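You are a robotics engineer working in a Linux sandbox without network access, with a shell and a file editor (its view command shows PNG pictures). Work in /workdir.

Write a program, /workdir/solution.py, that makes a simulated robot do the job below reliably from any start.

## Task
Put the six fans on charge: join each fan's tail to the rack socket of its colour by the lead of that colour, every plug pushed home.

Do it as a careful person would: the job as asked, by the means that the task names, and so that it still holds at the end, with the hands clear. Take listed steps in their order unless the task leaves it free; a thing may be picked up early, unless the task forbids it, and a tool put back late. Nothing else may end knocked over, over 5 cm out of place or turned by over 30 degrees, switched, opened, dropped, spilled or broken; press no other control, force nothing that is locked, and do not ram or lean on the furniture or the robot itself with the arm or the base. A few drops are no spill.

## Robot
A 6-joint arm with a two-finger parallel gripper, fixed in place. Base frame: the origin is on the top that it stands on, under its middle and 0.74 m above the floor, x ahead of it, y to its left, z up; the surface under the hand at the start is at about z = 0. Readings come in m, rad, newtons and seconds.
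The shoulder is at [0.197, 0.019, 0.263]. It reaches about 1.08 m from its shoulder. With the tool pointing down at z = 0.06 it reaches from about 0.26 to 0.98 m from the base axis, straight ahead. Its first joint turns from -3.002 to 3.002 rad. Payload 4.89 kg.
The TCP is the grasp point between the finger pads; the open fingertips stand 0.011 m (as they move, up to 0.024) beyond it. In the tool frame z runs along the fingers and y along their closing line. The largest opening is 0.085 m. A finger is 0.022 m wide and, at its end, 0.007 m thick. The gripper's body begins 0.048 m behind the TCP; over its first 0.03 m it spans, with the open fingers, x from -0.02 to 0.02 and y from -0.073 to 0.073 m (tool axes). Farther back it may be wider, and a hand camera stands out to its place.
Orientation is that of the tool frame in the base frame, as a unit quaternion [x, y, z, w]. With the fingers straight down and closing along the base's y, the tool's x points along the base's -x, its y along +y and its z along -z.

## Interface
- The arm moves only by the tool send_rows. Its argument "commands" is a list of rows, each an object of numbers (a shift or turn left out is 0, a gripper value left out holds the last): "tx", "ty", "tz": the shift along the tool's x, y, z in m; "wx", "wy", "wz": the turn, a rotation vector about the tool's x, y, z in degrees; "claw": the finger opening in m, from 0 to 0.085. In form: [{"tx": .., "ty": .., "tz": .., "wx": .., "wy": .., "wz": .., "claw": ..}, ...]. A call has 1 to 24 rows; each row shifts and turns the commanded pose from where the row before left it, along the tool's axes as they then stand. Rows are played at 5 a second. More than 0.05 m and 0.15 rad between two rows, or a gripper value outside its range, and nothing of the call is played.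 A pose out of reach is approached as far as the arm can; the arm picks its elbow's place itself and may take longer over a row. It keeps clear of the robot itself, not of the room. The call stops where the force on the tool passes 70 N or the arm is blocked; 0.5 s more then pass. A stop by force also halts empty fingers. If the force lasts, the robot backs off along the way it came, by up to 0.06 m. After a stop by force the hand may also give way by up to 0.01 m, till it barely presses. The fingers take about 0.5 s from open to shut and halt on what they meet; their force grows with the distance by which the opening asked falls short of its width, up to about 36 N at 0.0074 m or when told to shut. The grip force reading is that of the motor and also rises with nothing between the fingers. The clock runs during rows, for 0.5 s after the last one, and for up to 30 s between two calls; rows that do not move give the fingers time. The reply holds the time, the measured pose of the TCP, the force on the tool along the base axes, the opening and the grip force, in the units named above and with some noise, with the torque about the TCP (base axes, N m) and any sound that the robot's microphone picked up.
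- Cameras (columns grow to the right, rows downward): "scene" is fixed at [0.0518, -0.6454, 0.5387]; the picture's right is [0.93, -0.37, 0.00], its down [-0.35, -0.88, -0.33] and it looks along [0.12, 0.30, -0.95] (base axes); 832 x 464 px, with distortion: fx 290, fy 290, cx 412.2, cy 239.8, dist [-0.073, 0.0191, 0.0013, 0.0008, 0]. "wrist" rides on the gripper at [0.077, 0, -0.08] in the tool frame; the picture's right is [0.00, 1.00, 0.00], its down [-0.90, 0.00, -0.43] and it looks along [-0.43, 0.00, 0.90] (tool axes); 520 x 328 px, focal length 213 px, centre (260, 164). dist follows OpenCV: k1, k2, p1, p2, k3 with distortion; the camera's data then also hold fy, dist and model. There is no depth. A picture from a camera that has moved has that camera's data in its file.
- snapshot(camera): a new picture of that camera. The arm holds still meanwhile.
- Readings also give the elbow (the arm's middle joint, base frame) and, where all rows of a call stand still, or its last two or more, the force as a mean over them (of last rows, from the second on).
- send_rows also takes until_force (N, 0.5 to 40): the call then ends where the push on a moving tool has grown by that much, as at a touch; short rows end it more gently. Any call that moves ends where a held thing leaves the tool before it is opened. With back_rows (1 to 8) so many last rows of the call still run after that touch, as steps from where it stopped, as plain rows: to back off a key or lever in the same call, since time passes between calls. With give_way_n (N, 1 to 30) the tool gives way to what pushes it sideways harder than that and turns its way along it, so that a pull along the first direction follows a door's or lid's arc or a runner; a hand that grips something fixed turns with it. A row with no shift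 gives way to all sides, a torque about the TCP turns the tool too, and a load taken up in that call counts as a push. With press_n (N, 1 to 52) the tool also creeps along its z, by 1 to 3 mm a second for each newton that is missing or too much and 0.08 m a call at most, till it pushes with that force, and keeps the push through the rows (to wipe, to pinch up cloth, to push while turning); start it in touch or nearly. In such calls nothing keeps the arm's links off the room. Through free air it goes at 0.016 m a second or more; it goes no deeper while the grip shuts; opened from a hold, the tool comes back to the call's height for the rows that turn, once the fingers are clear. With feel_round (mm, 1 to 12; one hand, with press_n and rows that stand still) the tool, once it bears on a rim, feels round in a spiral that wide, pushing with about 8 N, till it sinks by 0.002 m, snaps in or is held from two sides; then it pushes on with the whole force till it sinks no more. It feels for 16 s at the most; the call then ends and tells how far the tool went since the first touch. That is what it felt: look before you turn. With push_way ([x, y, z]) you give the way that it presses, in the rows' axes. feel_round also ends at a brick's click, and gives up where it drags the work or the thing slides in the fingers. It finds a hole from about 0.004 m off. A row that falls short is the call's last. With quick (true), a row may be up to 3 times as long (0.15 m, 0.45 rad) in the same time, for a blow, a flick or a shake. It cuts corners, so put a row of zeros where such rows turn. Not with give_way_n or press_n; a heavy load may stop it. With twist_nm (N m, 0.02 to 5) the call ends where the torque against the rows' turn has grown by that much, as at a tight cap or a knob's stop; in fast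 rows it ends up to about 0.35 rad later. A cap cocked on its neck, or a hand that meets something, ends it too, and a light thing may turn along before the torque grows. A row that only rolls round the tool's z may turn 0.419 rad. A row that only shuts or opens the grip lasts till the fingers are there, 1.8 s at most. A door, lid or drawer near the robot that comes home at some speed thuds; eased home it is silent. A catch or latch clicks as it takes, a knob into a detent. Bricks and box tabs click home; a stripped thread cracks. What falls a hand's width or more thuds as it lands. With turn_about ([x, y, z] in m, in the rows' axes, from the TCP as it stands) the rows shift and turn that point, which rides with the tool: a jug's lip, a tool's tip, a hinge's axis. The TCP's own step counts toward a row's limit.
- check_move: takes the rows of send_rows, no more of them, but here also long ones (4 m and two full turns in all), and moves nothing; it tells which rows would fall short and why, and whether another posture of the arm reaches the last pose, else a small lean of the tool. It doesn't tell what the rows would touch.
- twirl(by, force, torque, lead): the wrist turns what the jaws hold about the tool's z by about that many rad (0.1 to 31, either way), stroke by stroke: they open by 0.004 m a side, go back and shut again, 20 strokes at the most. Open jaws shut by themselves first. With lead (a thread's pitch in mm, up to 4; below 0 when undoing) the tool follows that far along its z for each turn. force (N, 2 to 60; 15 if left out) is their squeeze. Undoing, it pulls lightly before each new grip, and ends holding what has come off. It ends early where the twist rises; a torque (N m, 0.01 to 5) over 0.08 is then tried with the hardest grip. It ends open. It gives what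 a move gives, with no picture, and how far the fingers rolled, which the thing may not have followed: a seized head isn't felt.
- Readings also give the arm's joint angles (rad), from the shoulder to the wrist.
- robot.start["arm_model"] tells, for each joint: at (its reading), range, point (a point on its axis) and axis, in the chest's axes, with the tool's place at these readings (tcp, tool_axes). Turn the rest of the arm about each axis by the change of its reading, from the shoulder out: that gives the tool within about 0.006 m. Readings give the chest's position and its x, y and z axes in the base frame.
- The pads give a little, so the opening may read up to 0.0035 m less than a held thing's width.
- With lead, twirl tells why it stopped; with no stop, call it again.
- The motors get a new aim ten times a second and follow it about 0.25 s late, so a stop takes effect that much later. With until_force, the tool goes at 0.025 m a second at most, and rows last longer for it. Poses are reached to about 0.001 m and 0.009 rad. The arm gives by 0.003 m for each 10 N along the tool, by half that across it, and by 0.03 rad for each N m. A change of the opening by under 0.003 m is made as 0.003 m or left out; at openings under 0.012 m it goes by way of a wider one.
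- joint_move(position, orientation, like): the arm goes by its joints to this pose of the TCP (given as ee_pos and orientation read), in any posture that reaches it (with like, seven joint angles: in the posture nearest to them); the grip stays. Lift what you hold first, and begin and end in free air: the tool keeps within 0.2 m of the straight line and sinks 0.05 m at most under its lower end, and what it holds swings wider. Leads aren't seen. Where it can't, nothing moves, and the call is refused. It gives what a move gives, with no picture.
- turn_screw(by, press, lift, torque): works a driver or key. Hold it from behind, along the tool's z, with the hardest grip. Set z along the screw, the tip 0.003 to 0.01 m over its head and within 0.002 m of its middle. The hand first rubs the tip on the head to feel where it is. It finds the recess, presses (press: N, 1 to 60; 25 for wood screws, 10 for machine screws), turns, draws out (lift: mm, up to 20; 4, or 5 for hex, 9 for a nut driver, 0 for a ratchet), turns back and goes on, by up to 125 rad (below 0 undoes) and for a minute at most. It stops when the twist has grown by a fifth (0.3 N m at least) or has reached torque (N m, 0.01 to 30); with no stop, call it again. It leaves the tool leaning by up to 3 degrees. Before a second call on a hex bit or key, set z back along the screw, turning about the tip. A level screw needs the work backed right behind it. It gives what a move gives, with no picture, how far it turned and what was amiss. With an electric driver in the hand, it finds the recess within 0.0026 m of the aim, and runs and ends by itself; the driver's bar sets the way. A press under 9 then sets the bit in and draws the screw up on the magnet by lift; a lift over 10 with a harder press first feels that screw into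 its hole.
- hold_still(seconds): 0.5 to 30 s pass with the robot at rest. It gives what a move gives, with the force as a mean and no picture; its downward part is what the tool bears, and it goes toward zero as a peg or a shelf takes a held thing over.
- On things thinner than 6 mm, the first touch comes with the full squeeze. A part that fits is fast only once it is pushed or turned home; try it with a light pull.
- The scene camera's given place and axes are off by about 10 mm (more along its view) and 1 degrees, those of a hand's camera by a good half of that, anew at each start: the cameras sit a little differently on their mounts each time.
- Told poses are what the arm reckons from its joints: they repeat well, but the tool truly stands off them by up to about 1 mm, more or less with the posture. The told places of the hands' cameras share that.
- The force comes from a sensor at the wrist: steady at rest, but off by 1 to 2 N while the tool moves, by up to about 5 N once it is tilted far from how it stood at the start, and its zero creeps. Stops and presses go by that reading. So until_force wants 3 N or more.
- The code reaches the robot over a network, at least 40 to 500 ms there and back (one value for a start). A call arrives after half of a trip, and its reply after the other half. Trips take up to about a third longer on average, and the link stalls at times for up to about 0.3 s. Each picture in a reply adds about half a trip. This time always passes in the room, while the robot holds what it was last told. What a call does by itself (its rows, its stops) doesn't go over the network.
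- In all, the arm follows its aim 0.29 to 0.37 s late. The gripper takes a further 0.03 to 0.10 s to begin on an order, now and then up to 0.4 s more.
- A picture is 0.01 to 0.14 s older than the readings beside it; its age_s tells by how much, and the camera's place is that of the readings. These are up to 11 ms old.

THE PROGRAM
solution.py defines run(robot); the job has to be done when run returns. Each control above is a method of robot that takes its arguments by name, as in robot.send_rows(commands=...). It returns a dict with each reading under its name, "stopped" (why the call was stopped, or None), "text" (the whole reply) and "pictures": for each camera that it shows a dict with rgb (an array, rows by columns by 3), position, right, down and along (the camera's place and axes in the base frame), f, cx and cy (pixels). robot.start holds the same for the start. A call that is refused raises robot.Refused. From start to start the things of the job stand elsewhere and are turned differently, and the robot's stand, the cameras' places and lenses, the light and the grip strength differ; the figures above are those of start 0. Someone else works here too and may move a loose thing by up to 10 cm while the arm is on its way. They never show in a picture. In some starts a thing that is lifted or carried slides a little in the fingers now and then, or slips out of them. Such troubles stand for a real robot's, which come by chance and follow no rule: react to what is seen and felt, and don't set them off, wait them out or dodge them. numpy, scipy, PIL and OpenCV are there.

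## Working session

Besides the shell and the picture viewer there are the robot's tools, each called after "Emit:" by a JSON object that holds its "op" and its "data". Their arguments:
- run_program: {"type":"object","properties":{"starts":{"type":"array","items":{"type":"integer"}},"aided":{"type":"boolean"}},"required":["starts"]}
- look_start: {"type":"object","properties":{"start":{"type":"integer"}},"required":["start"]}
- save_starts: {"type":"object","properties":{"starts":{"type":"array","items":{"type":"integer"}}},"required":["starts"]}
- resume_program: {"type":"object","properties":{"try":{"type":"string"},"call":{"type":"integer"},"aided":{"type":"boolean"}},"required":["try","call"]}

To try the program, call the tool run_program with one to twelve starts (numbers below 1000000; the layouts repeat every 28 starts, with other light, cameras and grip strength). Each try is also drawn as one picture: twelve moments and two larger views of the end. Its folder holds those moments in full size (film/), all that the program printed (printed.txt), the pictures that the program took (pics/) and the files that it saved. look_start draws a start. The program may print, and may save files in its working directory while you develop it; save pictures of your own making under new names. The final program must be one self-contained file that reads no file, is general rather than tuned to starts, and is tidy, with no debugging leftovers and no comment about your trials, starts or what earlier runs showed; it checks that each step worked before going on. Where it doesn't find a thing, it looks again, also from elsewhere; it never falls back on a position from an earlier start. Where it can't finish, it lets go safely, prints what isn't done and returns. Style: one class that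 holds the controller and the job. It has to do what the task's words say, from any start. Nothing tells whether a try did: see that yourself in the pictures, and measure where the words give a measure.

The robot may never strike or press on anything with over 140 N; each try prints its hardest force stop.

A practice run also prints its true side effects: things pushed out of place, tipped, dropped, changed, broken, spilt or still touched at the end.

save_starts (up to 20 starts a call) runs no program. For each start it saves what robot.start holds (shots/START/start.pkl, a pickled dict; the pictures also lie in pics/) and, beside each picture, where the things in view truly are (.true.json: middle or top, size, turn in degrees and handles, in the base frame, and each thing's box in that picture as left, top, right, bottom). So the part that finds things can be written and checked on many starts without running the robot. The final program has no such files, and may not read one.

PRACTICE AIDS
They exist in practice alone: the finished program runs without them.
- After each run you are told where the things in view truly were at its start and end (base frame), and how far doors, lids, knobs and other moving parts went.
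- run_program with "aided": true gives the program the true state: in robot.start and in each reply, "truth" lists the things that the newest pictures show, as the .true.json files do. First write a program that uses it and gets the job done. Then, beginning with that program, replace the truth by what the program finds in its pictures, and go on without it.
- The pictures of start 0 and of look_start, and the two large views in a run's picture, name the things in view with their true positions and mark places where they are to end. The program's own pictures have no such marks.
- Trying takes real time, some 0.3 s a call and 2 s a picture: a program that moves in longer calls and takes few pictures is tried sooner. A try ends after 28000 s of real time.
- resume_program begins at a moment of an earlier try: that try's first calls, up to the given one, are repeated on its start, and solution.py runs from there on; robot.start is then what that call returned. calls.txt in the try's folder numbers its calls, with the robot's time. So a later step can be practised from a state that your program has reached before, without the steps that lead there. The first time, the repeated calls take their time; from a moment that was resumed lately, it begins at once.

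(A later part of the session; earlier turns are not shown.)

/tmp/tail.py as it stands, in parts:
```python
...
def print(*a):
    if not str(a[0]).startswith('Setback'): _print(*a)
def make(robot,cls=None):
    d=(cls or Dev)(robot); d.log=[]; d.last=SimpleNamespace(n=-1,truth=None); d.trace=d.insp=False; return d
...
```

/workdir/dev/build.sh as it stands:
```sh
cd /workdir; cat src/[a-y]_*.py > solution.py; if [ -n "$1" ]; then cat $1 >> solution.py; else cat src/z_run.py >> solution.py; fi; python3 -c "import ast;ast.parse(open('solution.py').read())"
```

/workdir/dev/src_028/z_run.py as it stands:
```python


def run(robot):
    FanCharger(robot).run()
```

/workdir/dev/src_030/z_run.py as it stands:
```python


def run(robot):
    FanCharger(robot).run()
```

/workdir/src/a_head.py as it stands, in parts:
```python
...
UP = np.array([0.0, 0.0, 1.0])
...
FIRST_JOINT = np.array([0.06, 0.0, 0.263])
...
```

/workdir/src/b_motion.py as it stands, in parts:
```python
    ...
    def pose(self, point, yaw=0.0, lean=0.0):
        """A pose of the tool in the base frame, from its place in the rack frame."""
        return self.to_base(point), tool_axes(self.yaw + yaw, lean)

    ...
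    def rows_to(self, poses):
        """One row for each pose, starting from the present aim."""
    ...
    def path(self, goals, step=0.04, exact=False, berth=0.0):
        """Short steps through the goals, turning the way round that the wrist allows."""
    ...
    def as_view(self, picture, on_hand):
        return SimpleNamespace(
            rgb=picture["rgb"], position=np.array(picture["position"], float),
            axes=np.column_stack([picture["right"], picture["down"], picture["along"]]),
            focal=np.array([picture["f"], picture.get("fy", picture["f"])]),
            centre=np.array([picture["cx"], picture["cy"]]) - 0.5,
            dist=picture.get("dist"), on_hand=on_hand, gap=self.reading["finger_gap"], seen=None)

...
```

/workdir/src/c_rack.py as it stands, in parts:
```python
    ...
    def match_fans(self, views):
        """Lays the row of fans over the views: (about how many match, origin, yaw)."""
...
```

Emit:
{"op": "run_program", "data": {"starts": [3087,3044,3030,3053,3083,3065,3118,3108,3040,3139], "aided": true}}

```text
start 3087: the program ran to its end; ended at 681 s after 426 calls; force stops 0; side effects: none; picture: runs/049_start3087/film.png
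truly, at the start (base frame, m): white lead middle [0.223, 0.364, 0.002]; small white plug middle [0.149, 0.336, 0.004], turned 92.0 degrees; large white plug middle [0.148, 0.389, 0.005], turned 92.0 degrees; pink lead middle [0.31, 0.318, 0.002]; small pink plug middle [0.25, 0.266, 0.004], turned 112.0 degrees; large pink plug middle [0.231, 0.316, 0.005], turned 112.0 degrees; green lead middle [0.224, 0.603, 0.006]; small green plug middle [0.149, 0.576, 0.004], turned 81.0 degrees; large green plug middle [0.158, 0.628, 0.005], turned 81.0 degrees; blue lead middle [0.252, 0.469, 0.002]; small blue plug middle [0.173, 0.459, 0.004], turned 78.0 degrees; large blue plug middle [0.185, 0.511, 0.005], turned 78.0 degrees; yellow lead middle [0.24, 0.813, 0.002]; small yellow plug middle [0.161, 0.809, 0.004], turned 75.0 degrees; large yellow plug middle [0.176, 0.859, 0.005], turned 75.0 degrees; purple lead middle [0.291, 0.654, 0.003]
truly, at the end (base frame, m): white lead middle [0.168, 0.212, 0.027]; small white plug middle [0.096, 0.19, 0.06], turned 89.0 degrees; large white plug middle [0.097, 0.244, 0.027], turned 90.0 degrees; pink lead middle [0.17, 0.322, 0.029]; small pink plug middle [0.098, 0.3, 0.06], turned 89.0 degrees; large pink plug middle [0.099, 0.353, 0.026], turned 89.0 degrees; green lead middle [0.17, 0.443, 0.031]; small green plug middle [0.1, 0.41, 0.06], turned 89.0 degrees; large green plug middle [0.102, 0.464, 0.027], turned 89.0 degrees; blue lead middle [0.174, 0.542, 0.028]; small blue plug middle [0.102, 0.52, 0.06], turned 89.0 degrees; large blue plug middle [0.104, 0.574, 0.027], turned 89.0 degrees; yellow lead middle [0.176, 0.652, 0.029]; small yellow plug middle [0.104, 0.63, 0.06], turned 89.0 degrees; large yellow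 plug middle [0.106, 0.684, 0.027], turned 89.0 degrees; purple lead middle [0.179, 0.762, 0.029]
All six fans are on charge.
home 12 pictures 73 sim 681 real 822 cpu 40

start 3044: the program ran to its end; ended at 626 s after 454 calls; force stops 0; side effects: none; picture: runs/049_start3044/film.png
truly, at the start (base frame, m): white lead middle [0.157, 0.376, 0.002]; small white plug middle [0.097, 0.429, 0.004], turned 30.0 degrees; large white plug middle [0.144, 0.454, 0.005], turned 30.0 degrees; pink lead middle [0.069, 0.296, 0.002]; small pink plug middle [0.002, 0.339, 0.004], turned 38.0 degrees; large pink plug middle [0.044, 0.371, 0.005], turned 38.0 degrees; green lead middle [0.351, 0.574, 0.002]; small green plug middle [0.272, 0.569, 0.004], turned 75.0 degrees; large green plug middle [0.286, 0.62, 0.005], turned 75.0 degrees; blue lead middle [0.226, 0.461, 0.002]; small blue plug middle [0.157, 0.501, 0.004], turned 41.0 degrees; large blue plug middle [0.198, 0.535, 0.005], turned 41.0 degrees; yellow lead middle [0.46, 0.668, 0.002]; small yellow plug middle [0.419, 0.737, 0.004], turned 11.0 degrees; large yellow plug middle [0.472, 0.747, 0.005], turned 11.0 degrees; purple lead middle [0.419, 0.601, 0.002]
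truly, at the end (base frame, m): white lead middle [0.037, 0.334, 0.027]; small white plug middle [-0.03, 0.368, 0.06], turned 46.0 degrees; large white plug middle [0.008, 0.406, 0.027], turned 46.0 degrees; pink lead middle [0.115, 0.413, 0.03]; small pink plug middle [0.047, 0.447, 0.06], turned 46.0 degrees; large pink plug middle [0.085, 0.485, 0.026], turned 46.0 degrees; green lead middle [0.191, 0.492, 0.029]; small green plug middle [0.124, 0.526, 0.061], turned 46.0 degrees; large green plug middle [0.162, 0.563, 0.027], turned 46.0 degrees; blue lead middle [0.269, 0.57, 0.03]; small blue plug middle [0.201, 0.605, 0.06], turned 46.0 degrees; large blue plug middle [0.239, 0.642, 0.027], turned 46.0 degrees; yellow lead middle [0.343, 0.65, 0.025]; small yellow plug middle [0.278, 0.683, 0.06], turned 46.0 degrees; large yellow plug middle [0.316, 0.721, 0.027], turned 46.0 degrees; purple lead middle [0.422, 0.728, 0.028]
All six fans are on charge.
home 12 pictures 88 sim 626 real 813 cpu 46

start 3030: the program ran to its end; ended at 54 s after 149 calls; force stops 0; side effects: none; picture: runs/049_start3030/film.png
truly, at the start (base frame, m): white lead middle [0.125, -0.417, 0.002]; small white plug middle [0.189, -0.369, 0.004], turned -66.0 degrees; large white plug middle [0.201, -0.414, 0.005], turned -69.0 degrees; pink lead middle [0.176, -0.247, 0.002]; small pink plug middle [0.246, -0.211, 0.004], turned -82.0 degrees; large pink plug middle [0.253, -0.264, 0.005], turned -82.0 degrees; green lead middle [0.187, -0.566, 0.002]; small green plug middle [0.266, -0.565, 0.004], turned -108.0 degrees; large green plug middle [0.249, -0.615, 0.005], turned -108.0 degrees; blue lead middle [0.174, -0.483, 0.002]; small blue plug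 middle [0.252, -0.467, 0.004], turned -95.0 degrees; large blue plug middle [0.244, -0.518, 0.005], turned -98.0 degrees; yellow lead middle [0.13, -0.844, 0.002]; small yellow plug middle [0.196, -0.8, 0.004], turned -76.0 degrees; large yellow plug middle [0.208, -0.852, 0.005], turned -76.0 degrees; purple lead middle [0.1, -0.627, 0.002]
truly, at the end (base frame, m): white lead middle [0.125, -0.417, 0.002]; small white plug middle [0.189, -0.369, 0.004], turned -66.0 degrees; large white plug middle [0.201, -0.414, 0.005], turned -69.0 degrees; pink lead middle [0.176, -0.247, 0.002]; small pink plug middle [0.246, -0.211, 0.004], turned -82.0 degrees; large pink plug middle [0.253, -0.264, 0.005], turned -82.0 degrees; green lead middle [0.187, -0.566, 0.002]; small green plug middle [0.266, -0.565, 0.004], turned -108.0 degrees; large green plug middle [0.249, -0.615, 0.005], turned -108.0 degrees; blue lead middle [0.174, -0.483, 0.002]; small blue plug middle [0.252, -0.467, 0.004], turned -95.0 degrees; large blue plug middle [0.244, -0.518, 0.005], turned -98.0 degrees; yellow lead middle [0.13, -0.844, 0.002]; small yellow plug middle [0.196, -0.8, 0.004], turned -76.0 degrees; large yellow plug middle [0.208, -0.852, 0.005], turned -76.0 degrees; purple lead middle [0.1, -0.627, 0.002]
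Stopped: the rack's sockets were not found.
Not done. These plugs are not home: large white, small white, large pink, small pink, large green, small green, large blue, small blue, large yellow, small yellow, large purple, small purple
home 0 pictures 20 sim 54 real 66 cpu 4

start 3053: the program ran to its end; ended at 51 s after 140 calls; force stops 0; side effects: none; picture: runs/049_start3053/film.png
truly, at the start (base frame, m): white lead middle [0.164, -0.363, 0.002]; small white plug middle [0.243, -0.36, 0.004], turned -107.0 degrees; large white plug middle [0.228, -0.41, 0.005], turned -107.0 degrees; pink lead middle [0.18, -0.255, 0.002]; small pink plug middle [0.248, -0.213, 0.004], turned -77.0 degrees; large pink plug middle [0.259, -0.265, 0.005], turned -77.0 degrees; green lead middle [0.161, -0.596, 0.002]; small green plug middle [0.231, -0.559, 0.004], turned -81.0 degrees; large green plug middle [0.238, -0.611, 0.005], turned -81.0 degrees; blue lead middle [0.146, -0.464, 0.002]; small blue plug middle [0.224, -0.454, 0.004], turned -102.0 degrees; large blue plug middle [0.212, -0.506, 0.005], turned -102.0 degrees; yellow lead middle [0.172, -0.894, 0.002]; small yellow plug middle [0.232, -0.842, 0.004], turned -68.0 degrees; large yellow plug middle [0.251, -0.891, 0.005], turned -68.0 degrees; purple lead middle [0.135, -0.758, 0.002]
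truly, at the end (base frame, m): white lead middle [0.164, -0.363, 0.002]; small white plug middle [0.243, -0.36, 0.004], turned -107.0 degrees; large white plug middle [0.228, -0.41, 0.005], turned -107.0 degrees; pink lead middle [0.18, -0.255, 0.002]; small pink plug middle [0.248, -0.213, 0.004], turned -77.0 degrees; large pink plug middle [0.259, -0.265, 0.005], turned -77.0 degrees; green lead middle [0.161, -0.596, 0.002]; small green plug middle [0.231, -0.559, 0.004], turned -81.0 degrees; large green plug middle [0.238, -0.611, 0.005], turned -81.0 degrees; blue lead middle [0.146, -0.464, 0.002]; small blue plug middle [0.224, -0.454, 0.004], turned -102.0 degrees; large blue plug middle [0.212, -0.506, 0.005], turned -102.0 degrees; yellow lead middle [0.172, -0.894, 0.002]; small yellow plug middle [0.232, -0.842, 0.004], turned -68.0 degrees; large yellow plug middle [0.251, -0.891, 0.005], turned -68.0 degrees; purple lead middle [0.135, -0.758, 0.002]
Stopped: the rack's sockets were not found.
Not done. These plugs are not home: large white, small white, large pink, small pink, large green, small green, large blue, small blue, large yellow, small yellow, large purple, small purple
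home 0 pictures 18 sim 51 real 59 cpu 2

start 3083: the program ran to its end; ended at 47 s after 84 calls; force stops 0; side effects: none; picture: runs/049_start3083/film.png
truly, at the start (base frame, m): white lead middle [0.158, -0.422, 0.002]; small white plug middle [0.205, -0.358, 0.004], turned -55.0 degrees; large white plug middle [0.235, -0.402, 0.005], turned -55.0 degrees; pink lead middle [0.182, -0.238, 0.002]; small pink plug middle [0.251, -0.199, 0.004], turned -80.0 degrees; large pink plug middle [0.26, -0.251, 0.005], turned -80.0 degrees; green lead middle [0.117, -0.52, 0.002]; small green plug middle [0.193, -0.498, 0.004], turned -93.0 degrees; large green plug middle [0.189, -0.551, 0.005], turned -92.0 degrees; blue lead middle [0.192, -0.584, 0.007]; small blue plug middle [0.265, -0.559, 0.004], turned -89.0 degrees; large blue plug middle [0.265, -0.612, 0.005], turned -89.0 degrees; yellow lead middle [0.186, -0.808, 0.002]; small yellow plug middle [0.263, -0.789, 0.004], turned -95.0 degrees; large yellow plug middle [0.257, -0.842, 0.005], turned -95.0 degrees; purple lead middle [0.169, -0.709, 0.002]
truly, at the end (base frame, m): white lead middle [0.158, -0.422, 0.002]; small white plug middle [0.205, -0.358, 0.004], turned -55.0 degrees; large white plug middle [0.235, -0.402, 0.005], turned -55.0 degrees; pink lead middle [0.182, -0.238, 0.002]; small pink plug middle [0.251, -0.199, 0.004], turned -80.0 degrees; large pink plug middle [0.26, -0.251, 0.005], turned -80.0 degrees; green lead middle [0.117, -0.52, 0.002]; small green plug middle [0.193, -0.498, 0.004], turned -93.0 degrees; large green plug middle [0.189, -0.551, 0.005], turned -92.0 degrees; blue lead middle [0.192, -0.584, 0.007]; small blue plug middle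 [0.265, -0.559, 0.004], turned -89.0 degrees; large blue plug middle [0.265, -0.612, 0.005], turned -89.0 degrees; yellow lead middle [0.186, -0.808, 0.002]; small yellow plug middle [0.263, -0.789, 0.004], turned -95.0 degrees; large yellow plug middle [0.257, -0.842, 0.005], turned -95.0 degrees; purple lead middle [0.169, -0.709, 0.002]
Stopped: the rack was not found.
Not done. These plugs are not home: large white, small white, large pink, small pink, large green, small green, large blue, small blue, large yellow, small yellow, large purple, small purple
home 0 pictures 18 sim 47 real 59 cpu 12

start 3065: the program ran to its end; ended at 768 s after 462 calls; force stops 0; side effects: none; picture: runs/049_start3065/film.png
truly, at the start (base frame, m): white lead middle [0.7, -0.11, 0.003]; small white plug middle [0.719, -0.187, 0.004], turned 175.0 degrees; large white plug middle [0.667, -0.181, 0.005], turned 174.0 degrees; pink lead middle [0.82, -0.183, 0.002]; small pink plug middle [0.832, -0.261, 0.004], turned 170.0 degrees; large pink plug middle [0.78, -0.251, 0.005], turned 170.0 degrees; green lead middle [0.508, -0.155, 0.002]; small green plug middle [0.511, -0.234, 0.004], turned 163.0 degrees; large green plug middle [0.46, -0.218, 0.005], turned 163.0 degrees; blue lead middle [0.653, -0.188, 0.002]; small blue plug middle [0.682, -0.262, 0.004], turned -178.0 degrees; large blue plug middle [0.629, -0.264, 0.005], turned -178.0 degrees; yellow lead middle [0.306, -0.091, 0.003]; small yellow plug middle [0.338, -0.164, 0.005], turned -176.0 degrees; large yellow plug middle [0.284, -0.167, 0.005], turned -175.0 degrees; purple lead middle [0.332, -0.147, 0.002]
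truly, at the end (base frame, m): white lead middle [0.806, -0.219, 0.027]; small white plug middle [0.829, -0.29, 0.06], turned -179.0 degrees; large white plug middle [0.776, -0.29, 0.027], turned -179.0 degrees; pink lead middle [0.695, -0.22, 0.028]; small pink plug middle [0.719, -0.292, 0.06], turned -179.0 degrees; large pink plug middle [0.666, -0.292, 0.026], turned -179.0 degrees; green lead middle [0.586, -0.222, 0.027]; small green plug middle [0.609, -0.293, 0.06], turned -179.0 degrees; large green plug middle [0.556, -0.294, 0.026], turned -179.0 degrees; blue lead middle [0.475, -0.224, 0.028]; small blue plug middle [0.499, -0.295, 0.06], turned -179.0 degrees; large blue plug middle [0.446, -0.295, 0.026], turned -178.0 degrees; yellow lead middle [0.377, -0.232, 0.024]; small yellow plug middle [0.389, -0.297, 0.06], turned -179.0 degrees; large yellow plug middle [0.336, -0.297, 0.026], turned -179.0 degrees; purple lead middle [0.256, -0.228, 0.024]
All six fans are on charge.
home 12 pictures 89 sim 768 real 980 cpu 47

start 3118: the program ran to its end; ended at 380 s after 612 calls; force stops 0; side effects: none; picture: runs/049_start3118/film.png
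truly, at the start (base frame, m): white lead middle [0.127, -0.402, 0.002]; small white plug middle [0.191, -0.356, 0.004], turned -73.0 degrees; large white plug middle [0.206, -0.407, 0.005], turned -73.0 degrees; pink lead middle [0.125, -0.255, 0.002]; small pink plug middle [0.203, -0.243, 0.004], turned -100.0 degrees; large pink plug middle [0.193, -0.295, 0.005], turned -100.0 degrees; green lead middle [0.156, -0.624, 0.002]; small green plug middle [0.23, -0.596, 0.004], turned -88.0 degrees; large green plug middle [0.232, -0.649, 0.005], turned -88.0 degrees; blue lead middle [0.128, -0.532, 0.002]; small blue plug middle [0.201, -0.501, 0.004], turned -85.0 degrees; large blue plug middle [0.204, -0.554, 0.005], turned -85.0 degrees; yellow lead middle [0.158, -0.817, 0.002]; small yellow plug middle [0.231, -0.785, 0.004], turned -86.0 degrees; large yellow plug middle [0.234, -0.838, 0.005], turned -86.0 degrees; purple lead middle [0.114, -0.726, 0.002]
truly, at the end (base frame, m): white lead middle [0.127, -0.402, 0.002]; small white plug middle [0.191, -0.356, 0.004], turned -73.0 degrees; large white plug middle [0.206, -0.407, 0.005], turned -73.0 degrees; pink lead middle [0.125, -0.255, 0.002]; small pink plug middle [0.203, -0.243, 0.004], turned -100.0 degrees; large pink plug middle [0.193, -0.295, 0.005], turned -100.0 degrees; green lead middle [0.156, -0.624, 0.002]; small green plug middle [0.23, -0.596, 0.004], turned -88.0 degrees; large green plug middle [0.232, -0.649, 0.005], turned -88.0 degrees; blue lead middle [0.128, -0.532, 0.002]; small blue plug middle [0.201, -0.501, 0.004], turned -85.0 degrees; large blue plug middle [0.204, -0.554, 0.005], turned -85.0 degrees; yellow lead middle [0.158, -0.817, 0.002]; small yellow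 plug middle [0.231, -0.785, 0.004], turned -86.0 degrees; large yellow plug middle [0.234, -0.838, 0.005], turned -86.0 degrees; purple lead middle [0.114, -0.726, 0.002]
Traceback (most recent call last):
  File "solution.py", line 1416, in run
    try: d.run()
         ~~~~~^^
  File "solution.py", line 1311, in run
    checked = self.work()
  File "solution.py", line 1298, in work
    step, plug = self.next_step()
                 ~~~~~~~~~~~~~~^^
  File "solution.py", line 1360, in next_step
    if sum(self.setbacks.values())>24: raise KeyError('too many setbacks')
                                       ^^^^^^^^^^^^^^^^^^^^^^^^^^^^^^^^^^^
KeyError: 'too many setbacks'

home 0 pictures 68 sim 380 real 660 cpu 133

start 3108: the program ran to its end; ended at 698 s after 419 calls; force stops 0; side effects: none; picture: runs/049_start3108/film.png
truly, at the start (base frame, m): white lead middle [0.19, -0.413, 0.002]; small white plug middle [0.26, -0.376, 0.004], turned -81.0 degrees; large white plug middle [0.268, -0.428, 0.005], turned -81.0 degrees; pink lead middle [0.153, -0.26, 0.002]; small pink plug middle [0.228, -0.234, 0.004], turned -90.0 degrees; large pink plug middle [0.227, -0.287, 0.005], turned -90.0 degrees; green lead middle [0.174, -0.566, 0.002]; small green plug middle [0.253, -0.561, 0.004], turned -105.0 degrees; large green plug middle [0.238, -0.612, 0.005], turned -105.0 degrees; blue lead middle [0.184, -0.498, 0.002]; small blue plug middle [0.257, -0.467, 0.004], turned -86.0 degrees; large blue plug middle [0.26, -0.52, 0.005], turned -86.0 degrees; yellow lead middle [0.158, -0.871, 0.002]; small yellow plug middle [0.231, -0.841, 0.004], turned -86.0 degrees; large yellow plug middle [0.234, -0.894, 0.005], turned -86.0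 degrees; purple lead middle [0.122, -0.734, 0.002]
truly, at the end (base frame, m): white lead middle [0.226, -0.253, 0.027]; small white plug middle [0.298, -0.23, 0.06], turned -89.0 degrees; large white plug middle [0.297, -0.283, 0.027], turned -88.0 degrees; pink lead middle [0.227, -0.364, 0.028]; small pink plug middle [0.299, -0.34, 0.06], turned -89.0 degrees; large pink plug middle [0.299, -0.393, 0.026], turned -89.0 degrees; green lead middle [0.229, -0.474, 0.028]; small green plug middle [0.3, -0.45, 0.06], turned -89.0 degrees; large green plug middle [0.3, -0.503, 0.027], turned -89.0 degrees; blue lead middle [0.229, -0.584, 0.029]; small blue plug middle [0.301, -0.56, 0.06], turned -89.0 degrees; large blue plug middle [0.301, -0.613, 0.027], turned -89.0 degrees; yellow lead middle [0.231, -0.694, 0.03]; small yellow plug middle [0.303, -0.67, 0.061], turned -90.0 degrees; large yellow plug middle [0.302, -0.723, 0.027], turned -89.0 degrees; purple lead middle [0.232, -0.804, 0.029]
All six fans are on charge.
home 12 pictures 82 sim 698 real 837 cpu 42

start 3040: the program ran to its end; ended at 633 s after 384 calls; force stops 0; side effects: none; picture: runs/049_start3040/film.png
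truly, at the start (base frame, m): white lead middle [0.132, -0.358, 0.002]; small white plug middle [0.211, -0.355, 0.004], turned -107.0 degrees; large white plug middle [0.195, -0.405, 0.005], turned -107.0 degrees; pink lead middle [0.17, -0.222, 0.002]; small pink plug middle [0.248, -0.209, 0.004], turned -100.0 degrees; large pink plug middle [0.238, -0.261, 0.005], turned -100.0 degrees; green lead middle [0.151, -0.625, 0.002]; small green plug middle [0.224, -0.594, 0.004], turned -86.0 degrees; large green plug middle [0.227, -0.647, 0.005], turned -86.0 degrees; blue lead middle [0.178, -0.461, 0.002]; small blue plug middle [0.257, -0.46, 0.004], turned -108.0 degrees; large blue plug middle [0.24, -0.51, 0.005], turned -108.0 degrees; yellow lead middle [0.145, -0.815, 0.002]; small yellow plug middle [0.222, -0.835, 0.004], turned -124.0 degrees; large yellow plug middle [0.192, -0.879, 0.005], turned -124.0 degrees; purple lead middle [0.166, -0.723, 0.002]
truly, at the end (base frame, m): white lead middle [0.214, -0.252, 0.027]; small white plug middle [0.285, -0.229, 0.06], turned -89.0 degrees; large white plug middle [0.285, -0.282, 0.027], turned -89.0 degrees; pink lead middle [0.215, -0.362, 0.029]; small pink plug middle [0.287, -0.339, 0.06], turned -89.0 degrees; large pink plug middle [0.287, -0.392, 0.026], turned -89.0 degrees; green lead middle [0.218, -0.472, 0.027]; small green plug middle [0.289, -0.449, 0.06], turned -89.0 degrees; large green plug middle [0.289, -0.502, 0.027], turned -89.0 degrees; blue lead middle [0.219, -0.582, 0.028]; small blue plug middle [0.29, -0.559, 0.06], turned -89.0 degrees; large blue plug middle [0.291, -0.612, 0.026], turned -89.0 degrees; yellow lead middle [0.221, -0.692, 0.029]; small yellow plug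 middle [0.292, -0.668, 0.061], turned -89.0 degrees; large yellow plug middle [0.292, -0.722, 0.027], turned -89.0 degrees; purple lead middle [0.222, -0.802, 0.03]
All six fans are on charge.
home 12 pictures 73 sim 633 real 784 cpu 38

start 3139: the program ran to its end; ended at 581 s after 396 calls; force stops 0; side effects: none; picture: runs/049_start3139/film.png
truly, at the start (base frame, m): white lead middle [0.158, -0.422, 0.002]; small white plug middle [0.205, -0.358, 0.004], turned -55.0 degrees; large white plug middle [0.235, -0.402, 0.005], turned -55.0 degrees; pink lead middle [0.182, -0.238, 0.002]; small pink plug middle [0.251, -0.199, 0.004], turned -80.0 degrees; large pink plug middle [0.26, -0.251, 0.005], turned -80.0 degrees; green lead middle [0.117, -0.52, 0.002]; small green plug middle [0.193, -0.498, 0.004], turned -93.0 degrees; large green plug middle [0.189, -0.551, 0.005], turned -92.0 degrees; blue lead middle [0.192, -0.584, 0.007]; small blue plug middle [0.265, -0.559, 0.004], turned -89.0 degrees; large blue plug middle [0.265, -0.612, 0.005], turned -89.0 degrees; yellow lead middle [0.186, -0.808, 0.002]; small yellow plug middle [0.263, -0.789, 0.004], turned -95.0 degrees; large yellow plug middle [0.257, -0.842, 0.005], turned -95.0 degrees; purple lead middle [0.169, -0.709, 0.002]
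truly, at the end (base frame, m): white lead middle [0.234, -0.297, 0.027]; small white plug middle [0.306, -0.275, 0.06], turned -90.0 degrees; large white plug middle [0.305, -0.328, 0.027], turned -90.0 degrees; pink lead middle [0.233, -0.408, 0.029]; small pink plug middle [0.305, -0.385, 0.06], turned -90.0 degrees; large pink plug middle [0.305, -0.439, 0.026], turned -90.0 degrees; green lead middle [0.233, -0.518, 0.029]; small green plug middle [0.305, -0.496, 0.06], turned -90.0 degrees; large green plug middle [0.305, -0.548, 0.026], turned -90.0 degrees; blue lead middle [0.233, -0.628, 0.033]; small blue plug middle [0.305, -0.605, 0.06], turned -90.0 degrees; large blue plug middle [0.304, -0.659, 0.027], turned -89.0 degrees; yellow lead middle [0.233, -0.738, 0.029]; small yellow plug middle [0.305, -0.716, 0.06], turned -90.0 degrees; large yellow plug middle [0.304, -0.769, 0.027], turned -90.0 degrees; purple lead middle [0.232, -0.848, 0.03]
All six fans are on charge.
home 12 pictures 79 sim 580 real 742 cpu 40
```

```bash
cd /workdir; for s in 3030 3053 3083 3118; do echo == $s; head -14 runs/049_start$s/dev.txt | cut -c1-260; done; head -30 runs/049_start3030/calls.txt | cut -c1-220
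```

```text
== 3030
   0   impassable to [-90.0, 0.0, 320.0]
   0   impassable to [-90.0, 0.0, 320.0]
   0   impassable to [-90.0, 0.0, 320.0]
   0   impassable to [-90.0, 0.0, 320.0]
   0   impassable to [-90.0, 0.0, 320.0]
   3   SHORT [-90.0, 0.0, 320.0] [-542.0, -137.5, 451.0] [-542.1, -137.6, 451.0] None [-2.161, 0.831, 0.0, 0.363, 1.196, 1.571, -2.161]
   3   impassable to [-90.0, 0.0, 320.0]
   3   impassable to [-90.0, 0.0, 320.0]
   3   impassable to [-90.0, 0.0, 320.0]
   3   impassable to [-90.0, 0.0, 320.0]
   3   impassable to [-90.0, 0.0, 320.0]
   8   SHORT [-90.0, 0.0, 320.0] [-542.1, -137.6, 451.0] [-542.1, -137.6, 451.0] None [-2.161, 0.831, 0.0, 0.363, 1.196, 1.571, -2.162]
   8   impassable to [-50.0, 240.0, 120.0]
   8   impassable to [-50.0, 240.0, 120.0]
== 3053
   0   impassable to [-90.0, -0.0, 320.0]
   0   impassable to [-90.0, -0.0, 320.0]
   0   impassable to [-90.0, -0.0, 320.0]
   0   impassable to [-90.0, -0.0, 320.0]
   0   impassable to [-90.0, -0.0, 320.0]
   3   SHORT [-90.0, -0.0, 320.0] [-486.4, -184.7, 451.9] [-486.4, -184.8, 451.7] None [-2.136, 0.813, 0.0, 0.396, 1.21, 1.571, -2.136]
   3   impassable to [-50.0, 240.0, 120.0]
   3   impassable to [-50.0, 240.0, 120.0]
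   3   impassable to [-50.0, 240.0, 120.0]
   3   impassable to [-50.0, 240.0, 120.0]
   3   impassable to [-50.0, 240.0, 120.0]
   7   SHORT [-50.0, 240.0, 120.0] [-492.9, -159.7, 451.7] [-492.8, -159.7, 451.7] None [-2.136, 0.812, 0.0, 0.398, 1.211, 1.571, -2.138]
   7   impassable to [-30.0, 170.0, 120.0]
   7   impassable to [-30.0, 170.0, 120.0]
== 3083
   0   impassable to [-90.0, 0.0, 320.0]
   0   impassable to [-90.0, 0.0, 320.0]
   0   impassable to [-90.0, 0.0, 320.0]
   0   impassable to [-90.0, 0.0, 320.0]
   0   impassable to [-90.0, 0.0, 320.0]
   4   SHORT [-90.0, 0.0, 320.0] [-447.1, -72.1, 296.1] [-447.2, -72.1, 296.1] None [-2.075, 0.756, 0.0, 0.902, 1.66, 1.571, -2.077]
   4   impassable to [-90.0, -0.0, 320.0]
   4   impassable to [-90.0, -0.0, 320.0]
   4   impassable to [-90.0, -0.0, 320.0]
   4   impassable to [-90.0, -0.0, 320.0]
   4   impassable to [-90.0, -0.0, 320.0]
   9   SHORT [-90.0, -0.0, 320.0] [-451.5, -78.8, 296.1] [-451.5, -78.8, 296.1] None [-2.075, 0.756, 0.0, 0.902, 1.66, 1.571, -2.077]
   9   impassable to [-90.0, -0.0, 320.0]
   9   impassable to [-90.0, -0.0, 320.0]
== 3118
   0   impassable to [-90.0, 0.0, 320.0]
   0   impassable to [-90.0, 0.0, 320.0]
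   0   impassable to [-90.0, 0.0, 320.0]
   0   impassable to [-90.0, 0.0, 320.0]
   0   impassable to [-90.0, 0.0, 320.0]
   3   SHORT [-90.0, 0.0, 320.0] [-572.4, -82.2, 450.8] [-572.4, -82.3, 450.8] None [-2.175, 0.841, 0.0, 0.347, 1.189, 1.571, -2.175]
   3   impassable to [-50.0, 240.0, 120.0]
   3   impassable to [-50.0, 240.0, 120.0]
   3   impassable to [-50.0, 240.0, 120.0]
   3   impassable to [-50.0, 240.0, 120.0]
   3   impassable to [-50.0, 240.0, 120.0]
   6   SHORT [-50.0, 240.0, 120.0] [-572.7, -90.2, 450.8] [-572.7, -90.2, 450.8] None [-2.175, 0.841, 0.0, 0.347, 1.189, 1.571, -2.175]
   6   impassable to [-30.0, 170.0, 120.0]
   6   impassable to [-30.0, 170.0, 120.0]
1 0.6 s check_move
2 0.6 s check_move
3 0.7 s check_move
4 0.8 s check_move
5 0.8 s check_move
6 2.0 s send_rows
7 3.2 s hold_still
8 3.3 s snapshot
9 3.4 s snapshot
10 4.9 s check_move
11 5.0 s check_move
12 5.0 s check_move
13 5.1 s check_move
14 5.2 s check_move
15 6.3 s send_rows
16 7.6 s hold_still
17 7.7 s snapshot
18 7.8 s snapshot
19 8.3 s check_move
20 8.4 s check_move
21 8.4 s check_move
22 8.5 s check_move
23 8.6 s check_move
24 9.5 s send_rows
25 10.8 s hold_still
26 10.8 s snapshot
27 10.9 s check_move
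28 11.0 s check_move
29 11.1 s check_move
30 11.2 s check_move
```

View /workdir/runs/049_start3030/film.png

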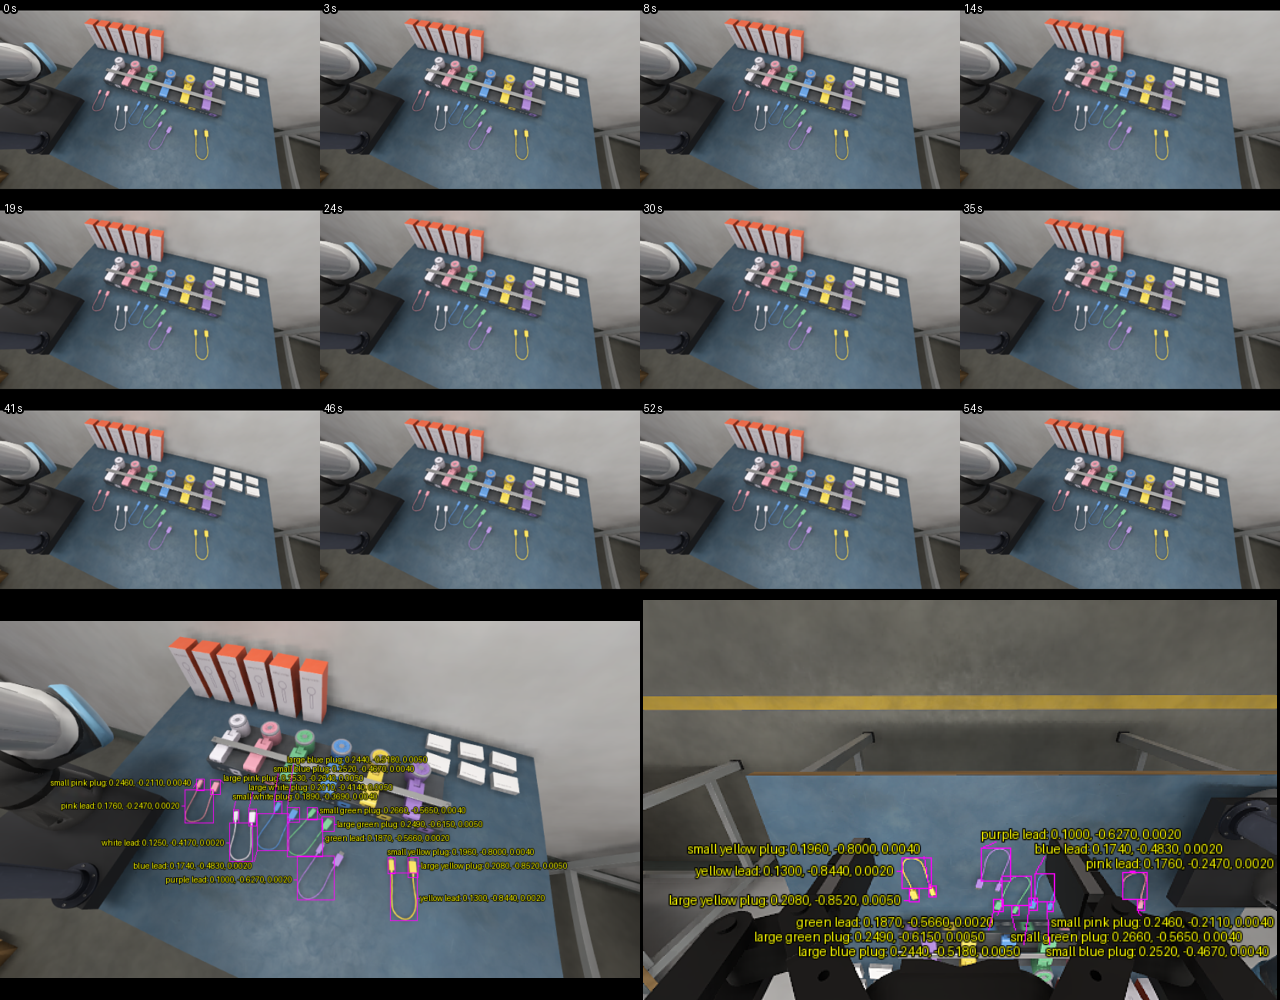

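```bash
cd /workdir; cat dev/t_dev.py > /tmp/tail.py; cat >> /tmp/tail.py <<'EOF'
def run(robot):
    d=make(robot)
    p=robot.start['pictures']['scene']; print('scene',p['position'],p['along'],'ee',d.aim,robot.start['joint angles'],robot.start['elbow'])
    views=[d.as_view(picture, name == "wrist") for name, picture in robot.start["pictures"].items()]
    score,d.origin,d.yaw=d.match_fans(views); print(score,d.origin,d.yaw)
    above=d.pose((-0.09,0,0.32))
    def chk(name,goals):
        poses=d.path(goals); some=poses[::-(len(poses)//24+1)][::-1]
        r=robot.check_move(commands=d.rows_to(some)); print(name,len(some),str(r.get('text'))[:600])
    chk('direct',[above])
    for z in (0.12,0.18,0.25):
        chk('low%.2f'%z,[(np.r_[d.aim[:2],z],d.aim_axes),(np.r_[above[0][:2],z],above[1])])
    near=(d.aim-FIRST_JOINT)*(1,1,0); near=FIRST_JOINT*(1,1,0)+0.42*near/np.linalg.norm(near)
    for z in (0.2,0.3,0.45):
        chk('near%.2f'%z,[(near+z*UP,d.aim_axes),above])
    try:
        r=robot.joint_move(position=above[0].tolist(),orientation=Rotation.from_matrix(above[1]).as_quat().tolist()); print(r['text'][:500])
    except robot.Refused as e: print('refused',e)
EOF
bash dev/build.sh /tmp/tail.py
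```

```text
(no output)
```

Emit:
{"op": "run_program", "data": {"starts": [3030,3083], "aided": true}}

```text
start 3030: the program ran to its end; ended at 4 s after 8 calls; force stops 0; side effects: none; picture: runs/050_start3030/film.png
truly, at the start (base frame, m): white lead middle [0.125, -0.417, 0.002]; small white plug middle [0.189, -0.369, 0.004], turned -66.0 degrees; large white plug middle [0.201, -0.414, 0.005], turned -69.0 degrees; pink lead middle [0.176, -0.247, 0.002]; small pink plug middle [0.246, -0.211, 0.004], turned -82.0 degrees; large pink plug middle [0.253, -0.264, 0.005], turned -82.0 degrees; green lead middle [0.187, -0.566, 0.002]; small green plug middle [0.266, -0.565, 0.004], turned -108.0 degrees; large green plug middle [0.249, -0.615, 0.005], turned -108.0 degrees; blue lead middle [0.174, -0.483, 0.002]; small blue plug middle [0.252, -0.467, 0.004], turned -95.0 degrees; large blue plug middle [0.244, -0.518, 0.005], turned -98.0 degrees; yellow lead middle [0.13, -0.844, 0.002]; small yellow plug middle [0.196, -0.8, 0.004], turned -76.0 degrees; large yellow plug middle [0.208, -0.852, 0.005], turned -76.0 degrees; purple lead middle [0.1, -0.627, 0.002]
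truly, at the end (base frame, m): white lead middle [0.125, -0.417, 0.002]; small white plug middle [0.189, -0.369, 0.004], turned -66.0 degrees; large white plug middle [0.201, -0.414, 0.005], turned -69.0 degrees; pink lead middle [0.176, -0.247, 0.002]; small pink plug middle [0.246, -0.211, 0.004], turned -82.0 degrees; large pink plug middle [0.253, -0.264, 0.005], turned -82.0 degrees; green lead middle [0.187, -0.566, 0.002]; small green plug middle [0.266, -0.565, 0.004], turned -108.0 degrees; large green plug middle [0.249, -0.615, 0.005], turned -108.0 degrees; blue lead middle [0.174, -0.483, 0.002]; small blue plug middle [0.252, -0.467, 0.004], turned -95.0 degrees; large blue plug middle [0.244, -0.518, 0.005], turned -98.0 degrees; yellow lead middle [0.13, -0.844, 0.002]; small yellow plug middle [0.196, -0.8, 0.004], turned -76.0 degrees; large yellow plug middle [0.208, -0.852, 0.005], turned -76.0 degrees; purple lead middle [0.1, -0.627, 0.002]
scene [ 0.0564 -0.6478  0.5396] [ 0.422   0.1455 -0.8948] ee [-0.273  -0.7261  0.4513] [-2.169, 0.897, 0.0, 0.239, 1.136, 1.571, -2.169] [-0.1209, -0.278, 0.528]
4.867072105407715 [ 0.28  -0.584  0.   ] 0.0
direct 13 would fall short: row 1, 2, 3, 4, 5, 6, 7, 8, 9, 10, 11, 12, 13 (row 1: the arm would meet the robot's body; short by 0.026 m and 0.0 rad; another posture of the arm reaches the last pose)
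low0.12 22 would fall short: row 1, 2, 3, 4, 5, 6, 7, 8, 9, 10, 11, 12, 13, 14, 15, 16, 17, 18, 19, 20, 21, 22 (row 1: the arm would meet the robot's body; short by 0.015 m and 0.0 rad; another posture of the arm reaches the last pose)
low0.18 20 would fall short: row 1, 2, 3, 4, 5, 6, 7, 8, 9, 10, 11, 12, 13, 14, 15, 16, 17, 18, 19, 20 (row 1: the arm would meet the robot's body; short by 0.017 m and 0.0 rad; another posture of the arm reaches the last pose)
low0.25 19 would fall short: row 1, 2, 3, 4, 5, 6, 7, 8, 9, 10, 11, 12, 13, 14, 15, 16, 17, 18, 19 (row 1: the arm would meet the robot's body; short by 0.011 m and 0.0 rad; another posture of the arm reaches the last pose)
near0.20 22 would fall short: row 1, 2, 3, 4, 5, 6, 7, 8, 9, 10, 11, 12, 14, 15, 16, 17, 18, 19, 20, 21, 22 (row 1: the arm would meet the robot's body; short by 0.031 m and 0.0 rad; another posture of the arm reaches the last pose)
near0.30 21 would fall short: row 1, 2, 3, 4, 5, 6, 7, 8, 9, 10, 11, 14, 15, 16, 17, 18, 19, 20, 21 (row 1: the arm would meet the robot's body; short by 0.031 m and 0.0 rad; another posture of the arm reaches the last pose)
near0.45 20 would fall short: row 1, 2, 3, 4, 5, 6, 7, 8, 9, 10, 16, 17, 18, 19, 20 (row 1: the arm would meet the robot's body; short by 0.031 m and 0.0 rad; another posture of the arm reaches the last pose)
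time_s: 3.6
ee_pos: [0.1906, -0.5842, 0.3201]
orientation: [-0.001, 1.0, 0.0, 0.0]
contact_force: [0.1, -0.1, -0.3]
ft_torque: [0.02, 0.01, -0.01]
finger_gap: 0.0851
grasp_force: 0.1
joint angles: [-1.576, 0.257, 0.0, 1.604, 1.861, 1.571, -1.578]
elbow: [0.066, -0.108, 0.6738]
chest position: [0.0001, -0.0003, 0.263]
chest axes: [[1.0, 0.0001, 0.0], [-0.0001, 1.0, 0.0], [0.0, 0.0, 1.0]]

start 3083: the program ran to its end; ended at 4 s after 8 calls; force stops 0; side effects: none; picture: runs/050_start3083/film.png
truly, at the start (base frame, m): white lead middle [0.158, -0.422, 0.002]; small white plug middle [0.205, -0.358, 0.004], turned -55.0 degrees; large white plug middle [0.235, -0.402, 0.005], turned -55.0 degrees; pink lead middle [0.182, -0.238, 0.002]; small pink plug middle [0.251, -0.199, 0.004], turned -80.0 degrees; large pink plug middle [0.26, -0.251, 0.005], turned -80.0 degrees; green lead middle [0.117, -0.52, 0.002]; small green plug middle [0.193, -0.498, 0.004], turned -93.0 degrees; large green plug middle [0.189, -0.551, 0.005], turned -92.0 degrees; blue lead middle [0.192, -0.584, 0.007]; small blue plug middle [0.265, -0.559, 0.004], turned -89.0 degrees; large blue plug middle [0.265, -0.612, 0.005], turned -89.0 degrees; yellow lead middle [0.186, -0.808, 0.002]; small yellow plug middle [0.263, -0.789, 0.004], turned -95.0 degrees; large yellow plug middle [0.257, -0.842, 0.005], turned -95.0 degrees; purple lead middle [0.169, -0.709, 0.002]
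truly, at the end (base frame, m): white lead middle [0.158, -0.422, 0.002]; small white plug middle [0.205, -0.358, 0.004], turned -55.0 degrees; large white plug middle [0.235, -0.402, 0.005], turned -55.0 degrees; pink lead middle [0.182, -0.238, 0.002]; small pink plug middle [0.251, -0.199, 0.004], turned -80.0 degrees; large pink plug middle [0.26, -0.251, 0.005], turned -80.0 degrees; green lead middle [0.117, -0.52, 0.002]; small green plug middle [0.193, -0.498, 0.004], turned -93.0 degrees; large green plug middle [0.189, -0.551, 0.005], turned -92.0 degrees; blue lead middle [0.192, -0.584, 0.007]; small blue plug middle [0.265, -0.559, 0.004], turned -89.0 degrees; large blue plug middle [0.265, -0.612, 0.005], turned -89.0 degrees; yellow lead middle [0.186, -0.808, 0.002]; small yellow plug middle [0.263, -0.789, 0.004], turned -95.0 degrees; large yellow plug middle [0.257, -0.842, 0.005], turned -95.0 degrees; purple lead middle [0.169, -0.709, 0.002]
scene [ 0.3917 -0.65    0.7004] [-0.5506  0.0011 -0.8348] ee [-0.2006 -0.7496  0.2911] [-2.075, 0.757, 0.0, 0.913, 1.67, 1.571, -2.075] [-0.075, -0.2588, 0.5719]
3.1004467010498047 [ 0.232 -0.616  0.   ] 0.13962634015954636
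direct 10 would fall short: row 1, 2, 3, 4, 5, 6, 7, 8, 9, 10 (row 1: the arm would meet the robot's body; short by 0.037 m and 0.017 rad; another posture of the arm reaches the last pose)
low0.12 15 every row is in reach
low0.18 13 every row is in reach
low0.25 12 would fall short: row 3, 4, 5, 6, 7, 8, 9, 10, 11, 12 (row 3: the arm would meet the robot's body; short by 0.009 m and 0.0 rad; another posture of the arm reaches the last pose)
near0.20 19 would fall short: row 1, 2, 3, 4, 5, 6, 7, 8, 9, 10, 14, 15, 16, 17, 18, 19 (row 1: the arm would meet the robot's body; short by 0.038 m and 0.0 rad; another posture of the arm reaches the last pose)
near0.30 19 would fall short: row 1, 2, 3, 4, 5, 6, 7, 8, 9, 10, 15, 16, 17, 18, 19 (row 1: the arm would meet the robot's body; short by 0.037 m and 0.0 rad; another posture of the arm reaches the last pose)
near0.45 20 would fall short: row 1, 2, 3, 4, 5, 6, 7, 8, 9, 10, 11, 17, 18, 19, 20 (row 1: the arm would meet the robot's body; short by 0.037 m and 0.0 rad; another posture of the arm reaches the last pose)
time_s: 4.1
ee_pos: [0.142, -0.6284, 0.3199]
orientation: [-0.068, 0.998, 0.001, 0.002]
contact_force: [0.3, -0.1, -0.2]
ft_torque: [0.02, 0.03, -0.01]
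finger_gap: 0.0852
grasp_force: 0.0
joint angles: [-1.655, 0.339, 0.0, 1.496, 1.831, 1.569, -1.791]
elbow: [0.0551, -0.1412, 0.664]
chest position: [0.0001, 0.0, 0.2629]
chest axes: [[1.0, 0.0, 0.0], [0.0, 1.0, 0.0], [0.0, 0.0, 1.0]]
```

```bash
cd /workdir; cat > /tmp/pl.py <<'EOF'
import pickle,glob,numpy as np,cv2
cls={}
for k,v in dict(A=(0,1,3,4,6,9,10,14,15,16,22,24,25),B=(2,13,26),C=(5,7,8,23,27),D=(11,17,18,19,20,21),E=(12,)).items():
    for i in v: cls[i]=k
img=np.full((900,1350,3),255,np.uint8)
ran={int(d.split('start')[-1]) for d in glob.glob('runs/*start*')}
for f in sorted(glob.glob('shots/*/start.pkl')):
    s=pickle.load(open(f,'rb')); n=int(f.split('/')[1]); c='ABCDE'.index(cls[n%28])
    o=np.array([225+450*(c%3),225+450*(c//3)])
    P=lambda p:tuple(int(x) for x in o+np.array([-p[1],-p[0]])*230)
    cv2.circle(img,P((0.06,0)),12,(0,0,0),1); cv2.putText(img,'ABCDE'[c],tuple(int(x) for x in o-200),0,1,(0,0,0),2)
    p=s['ee_pos']; cv2.circle(img,P(p),3,(0,160,0) if n in ran else (0,0,255),-1)
    cv2.circle(img,P(s['pictures']['scene']['position']),2,(255,0,0),-1)
    cv2.putText(img,'%d'%(p[2]*100),P(p),0,0.3,(0,0,0),1)
cv2.imwrite('dev/a.png',img)
EOF
python3 /tmp/pl.py
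```

```text
(no output)
```

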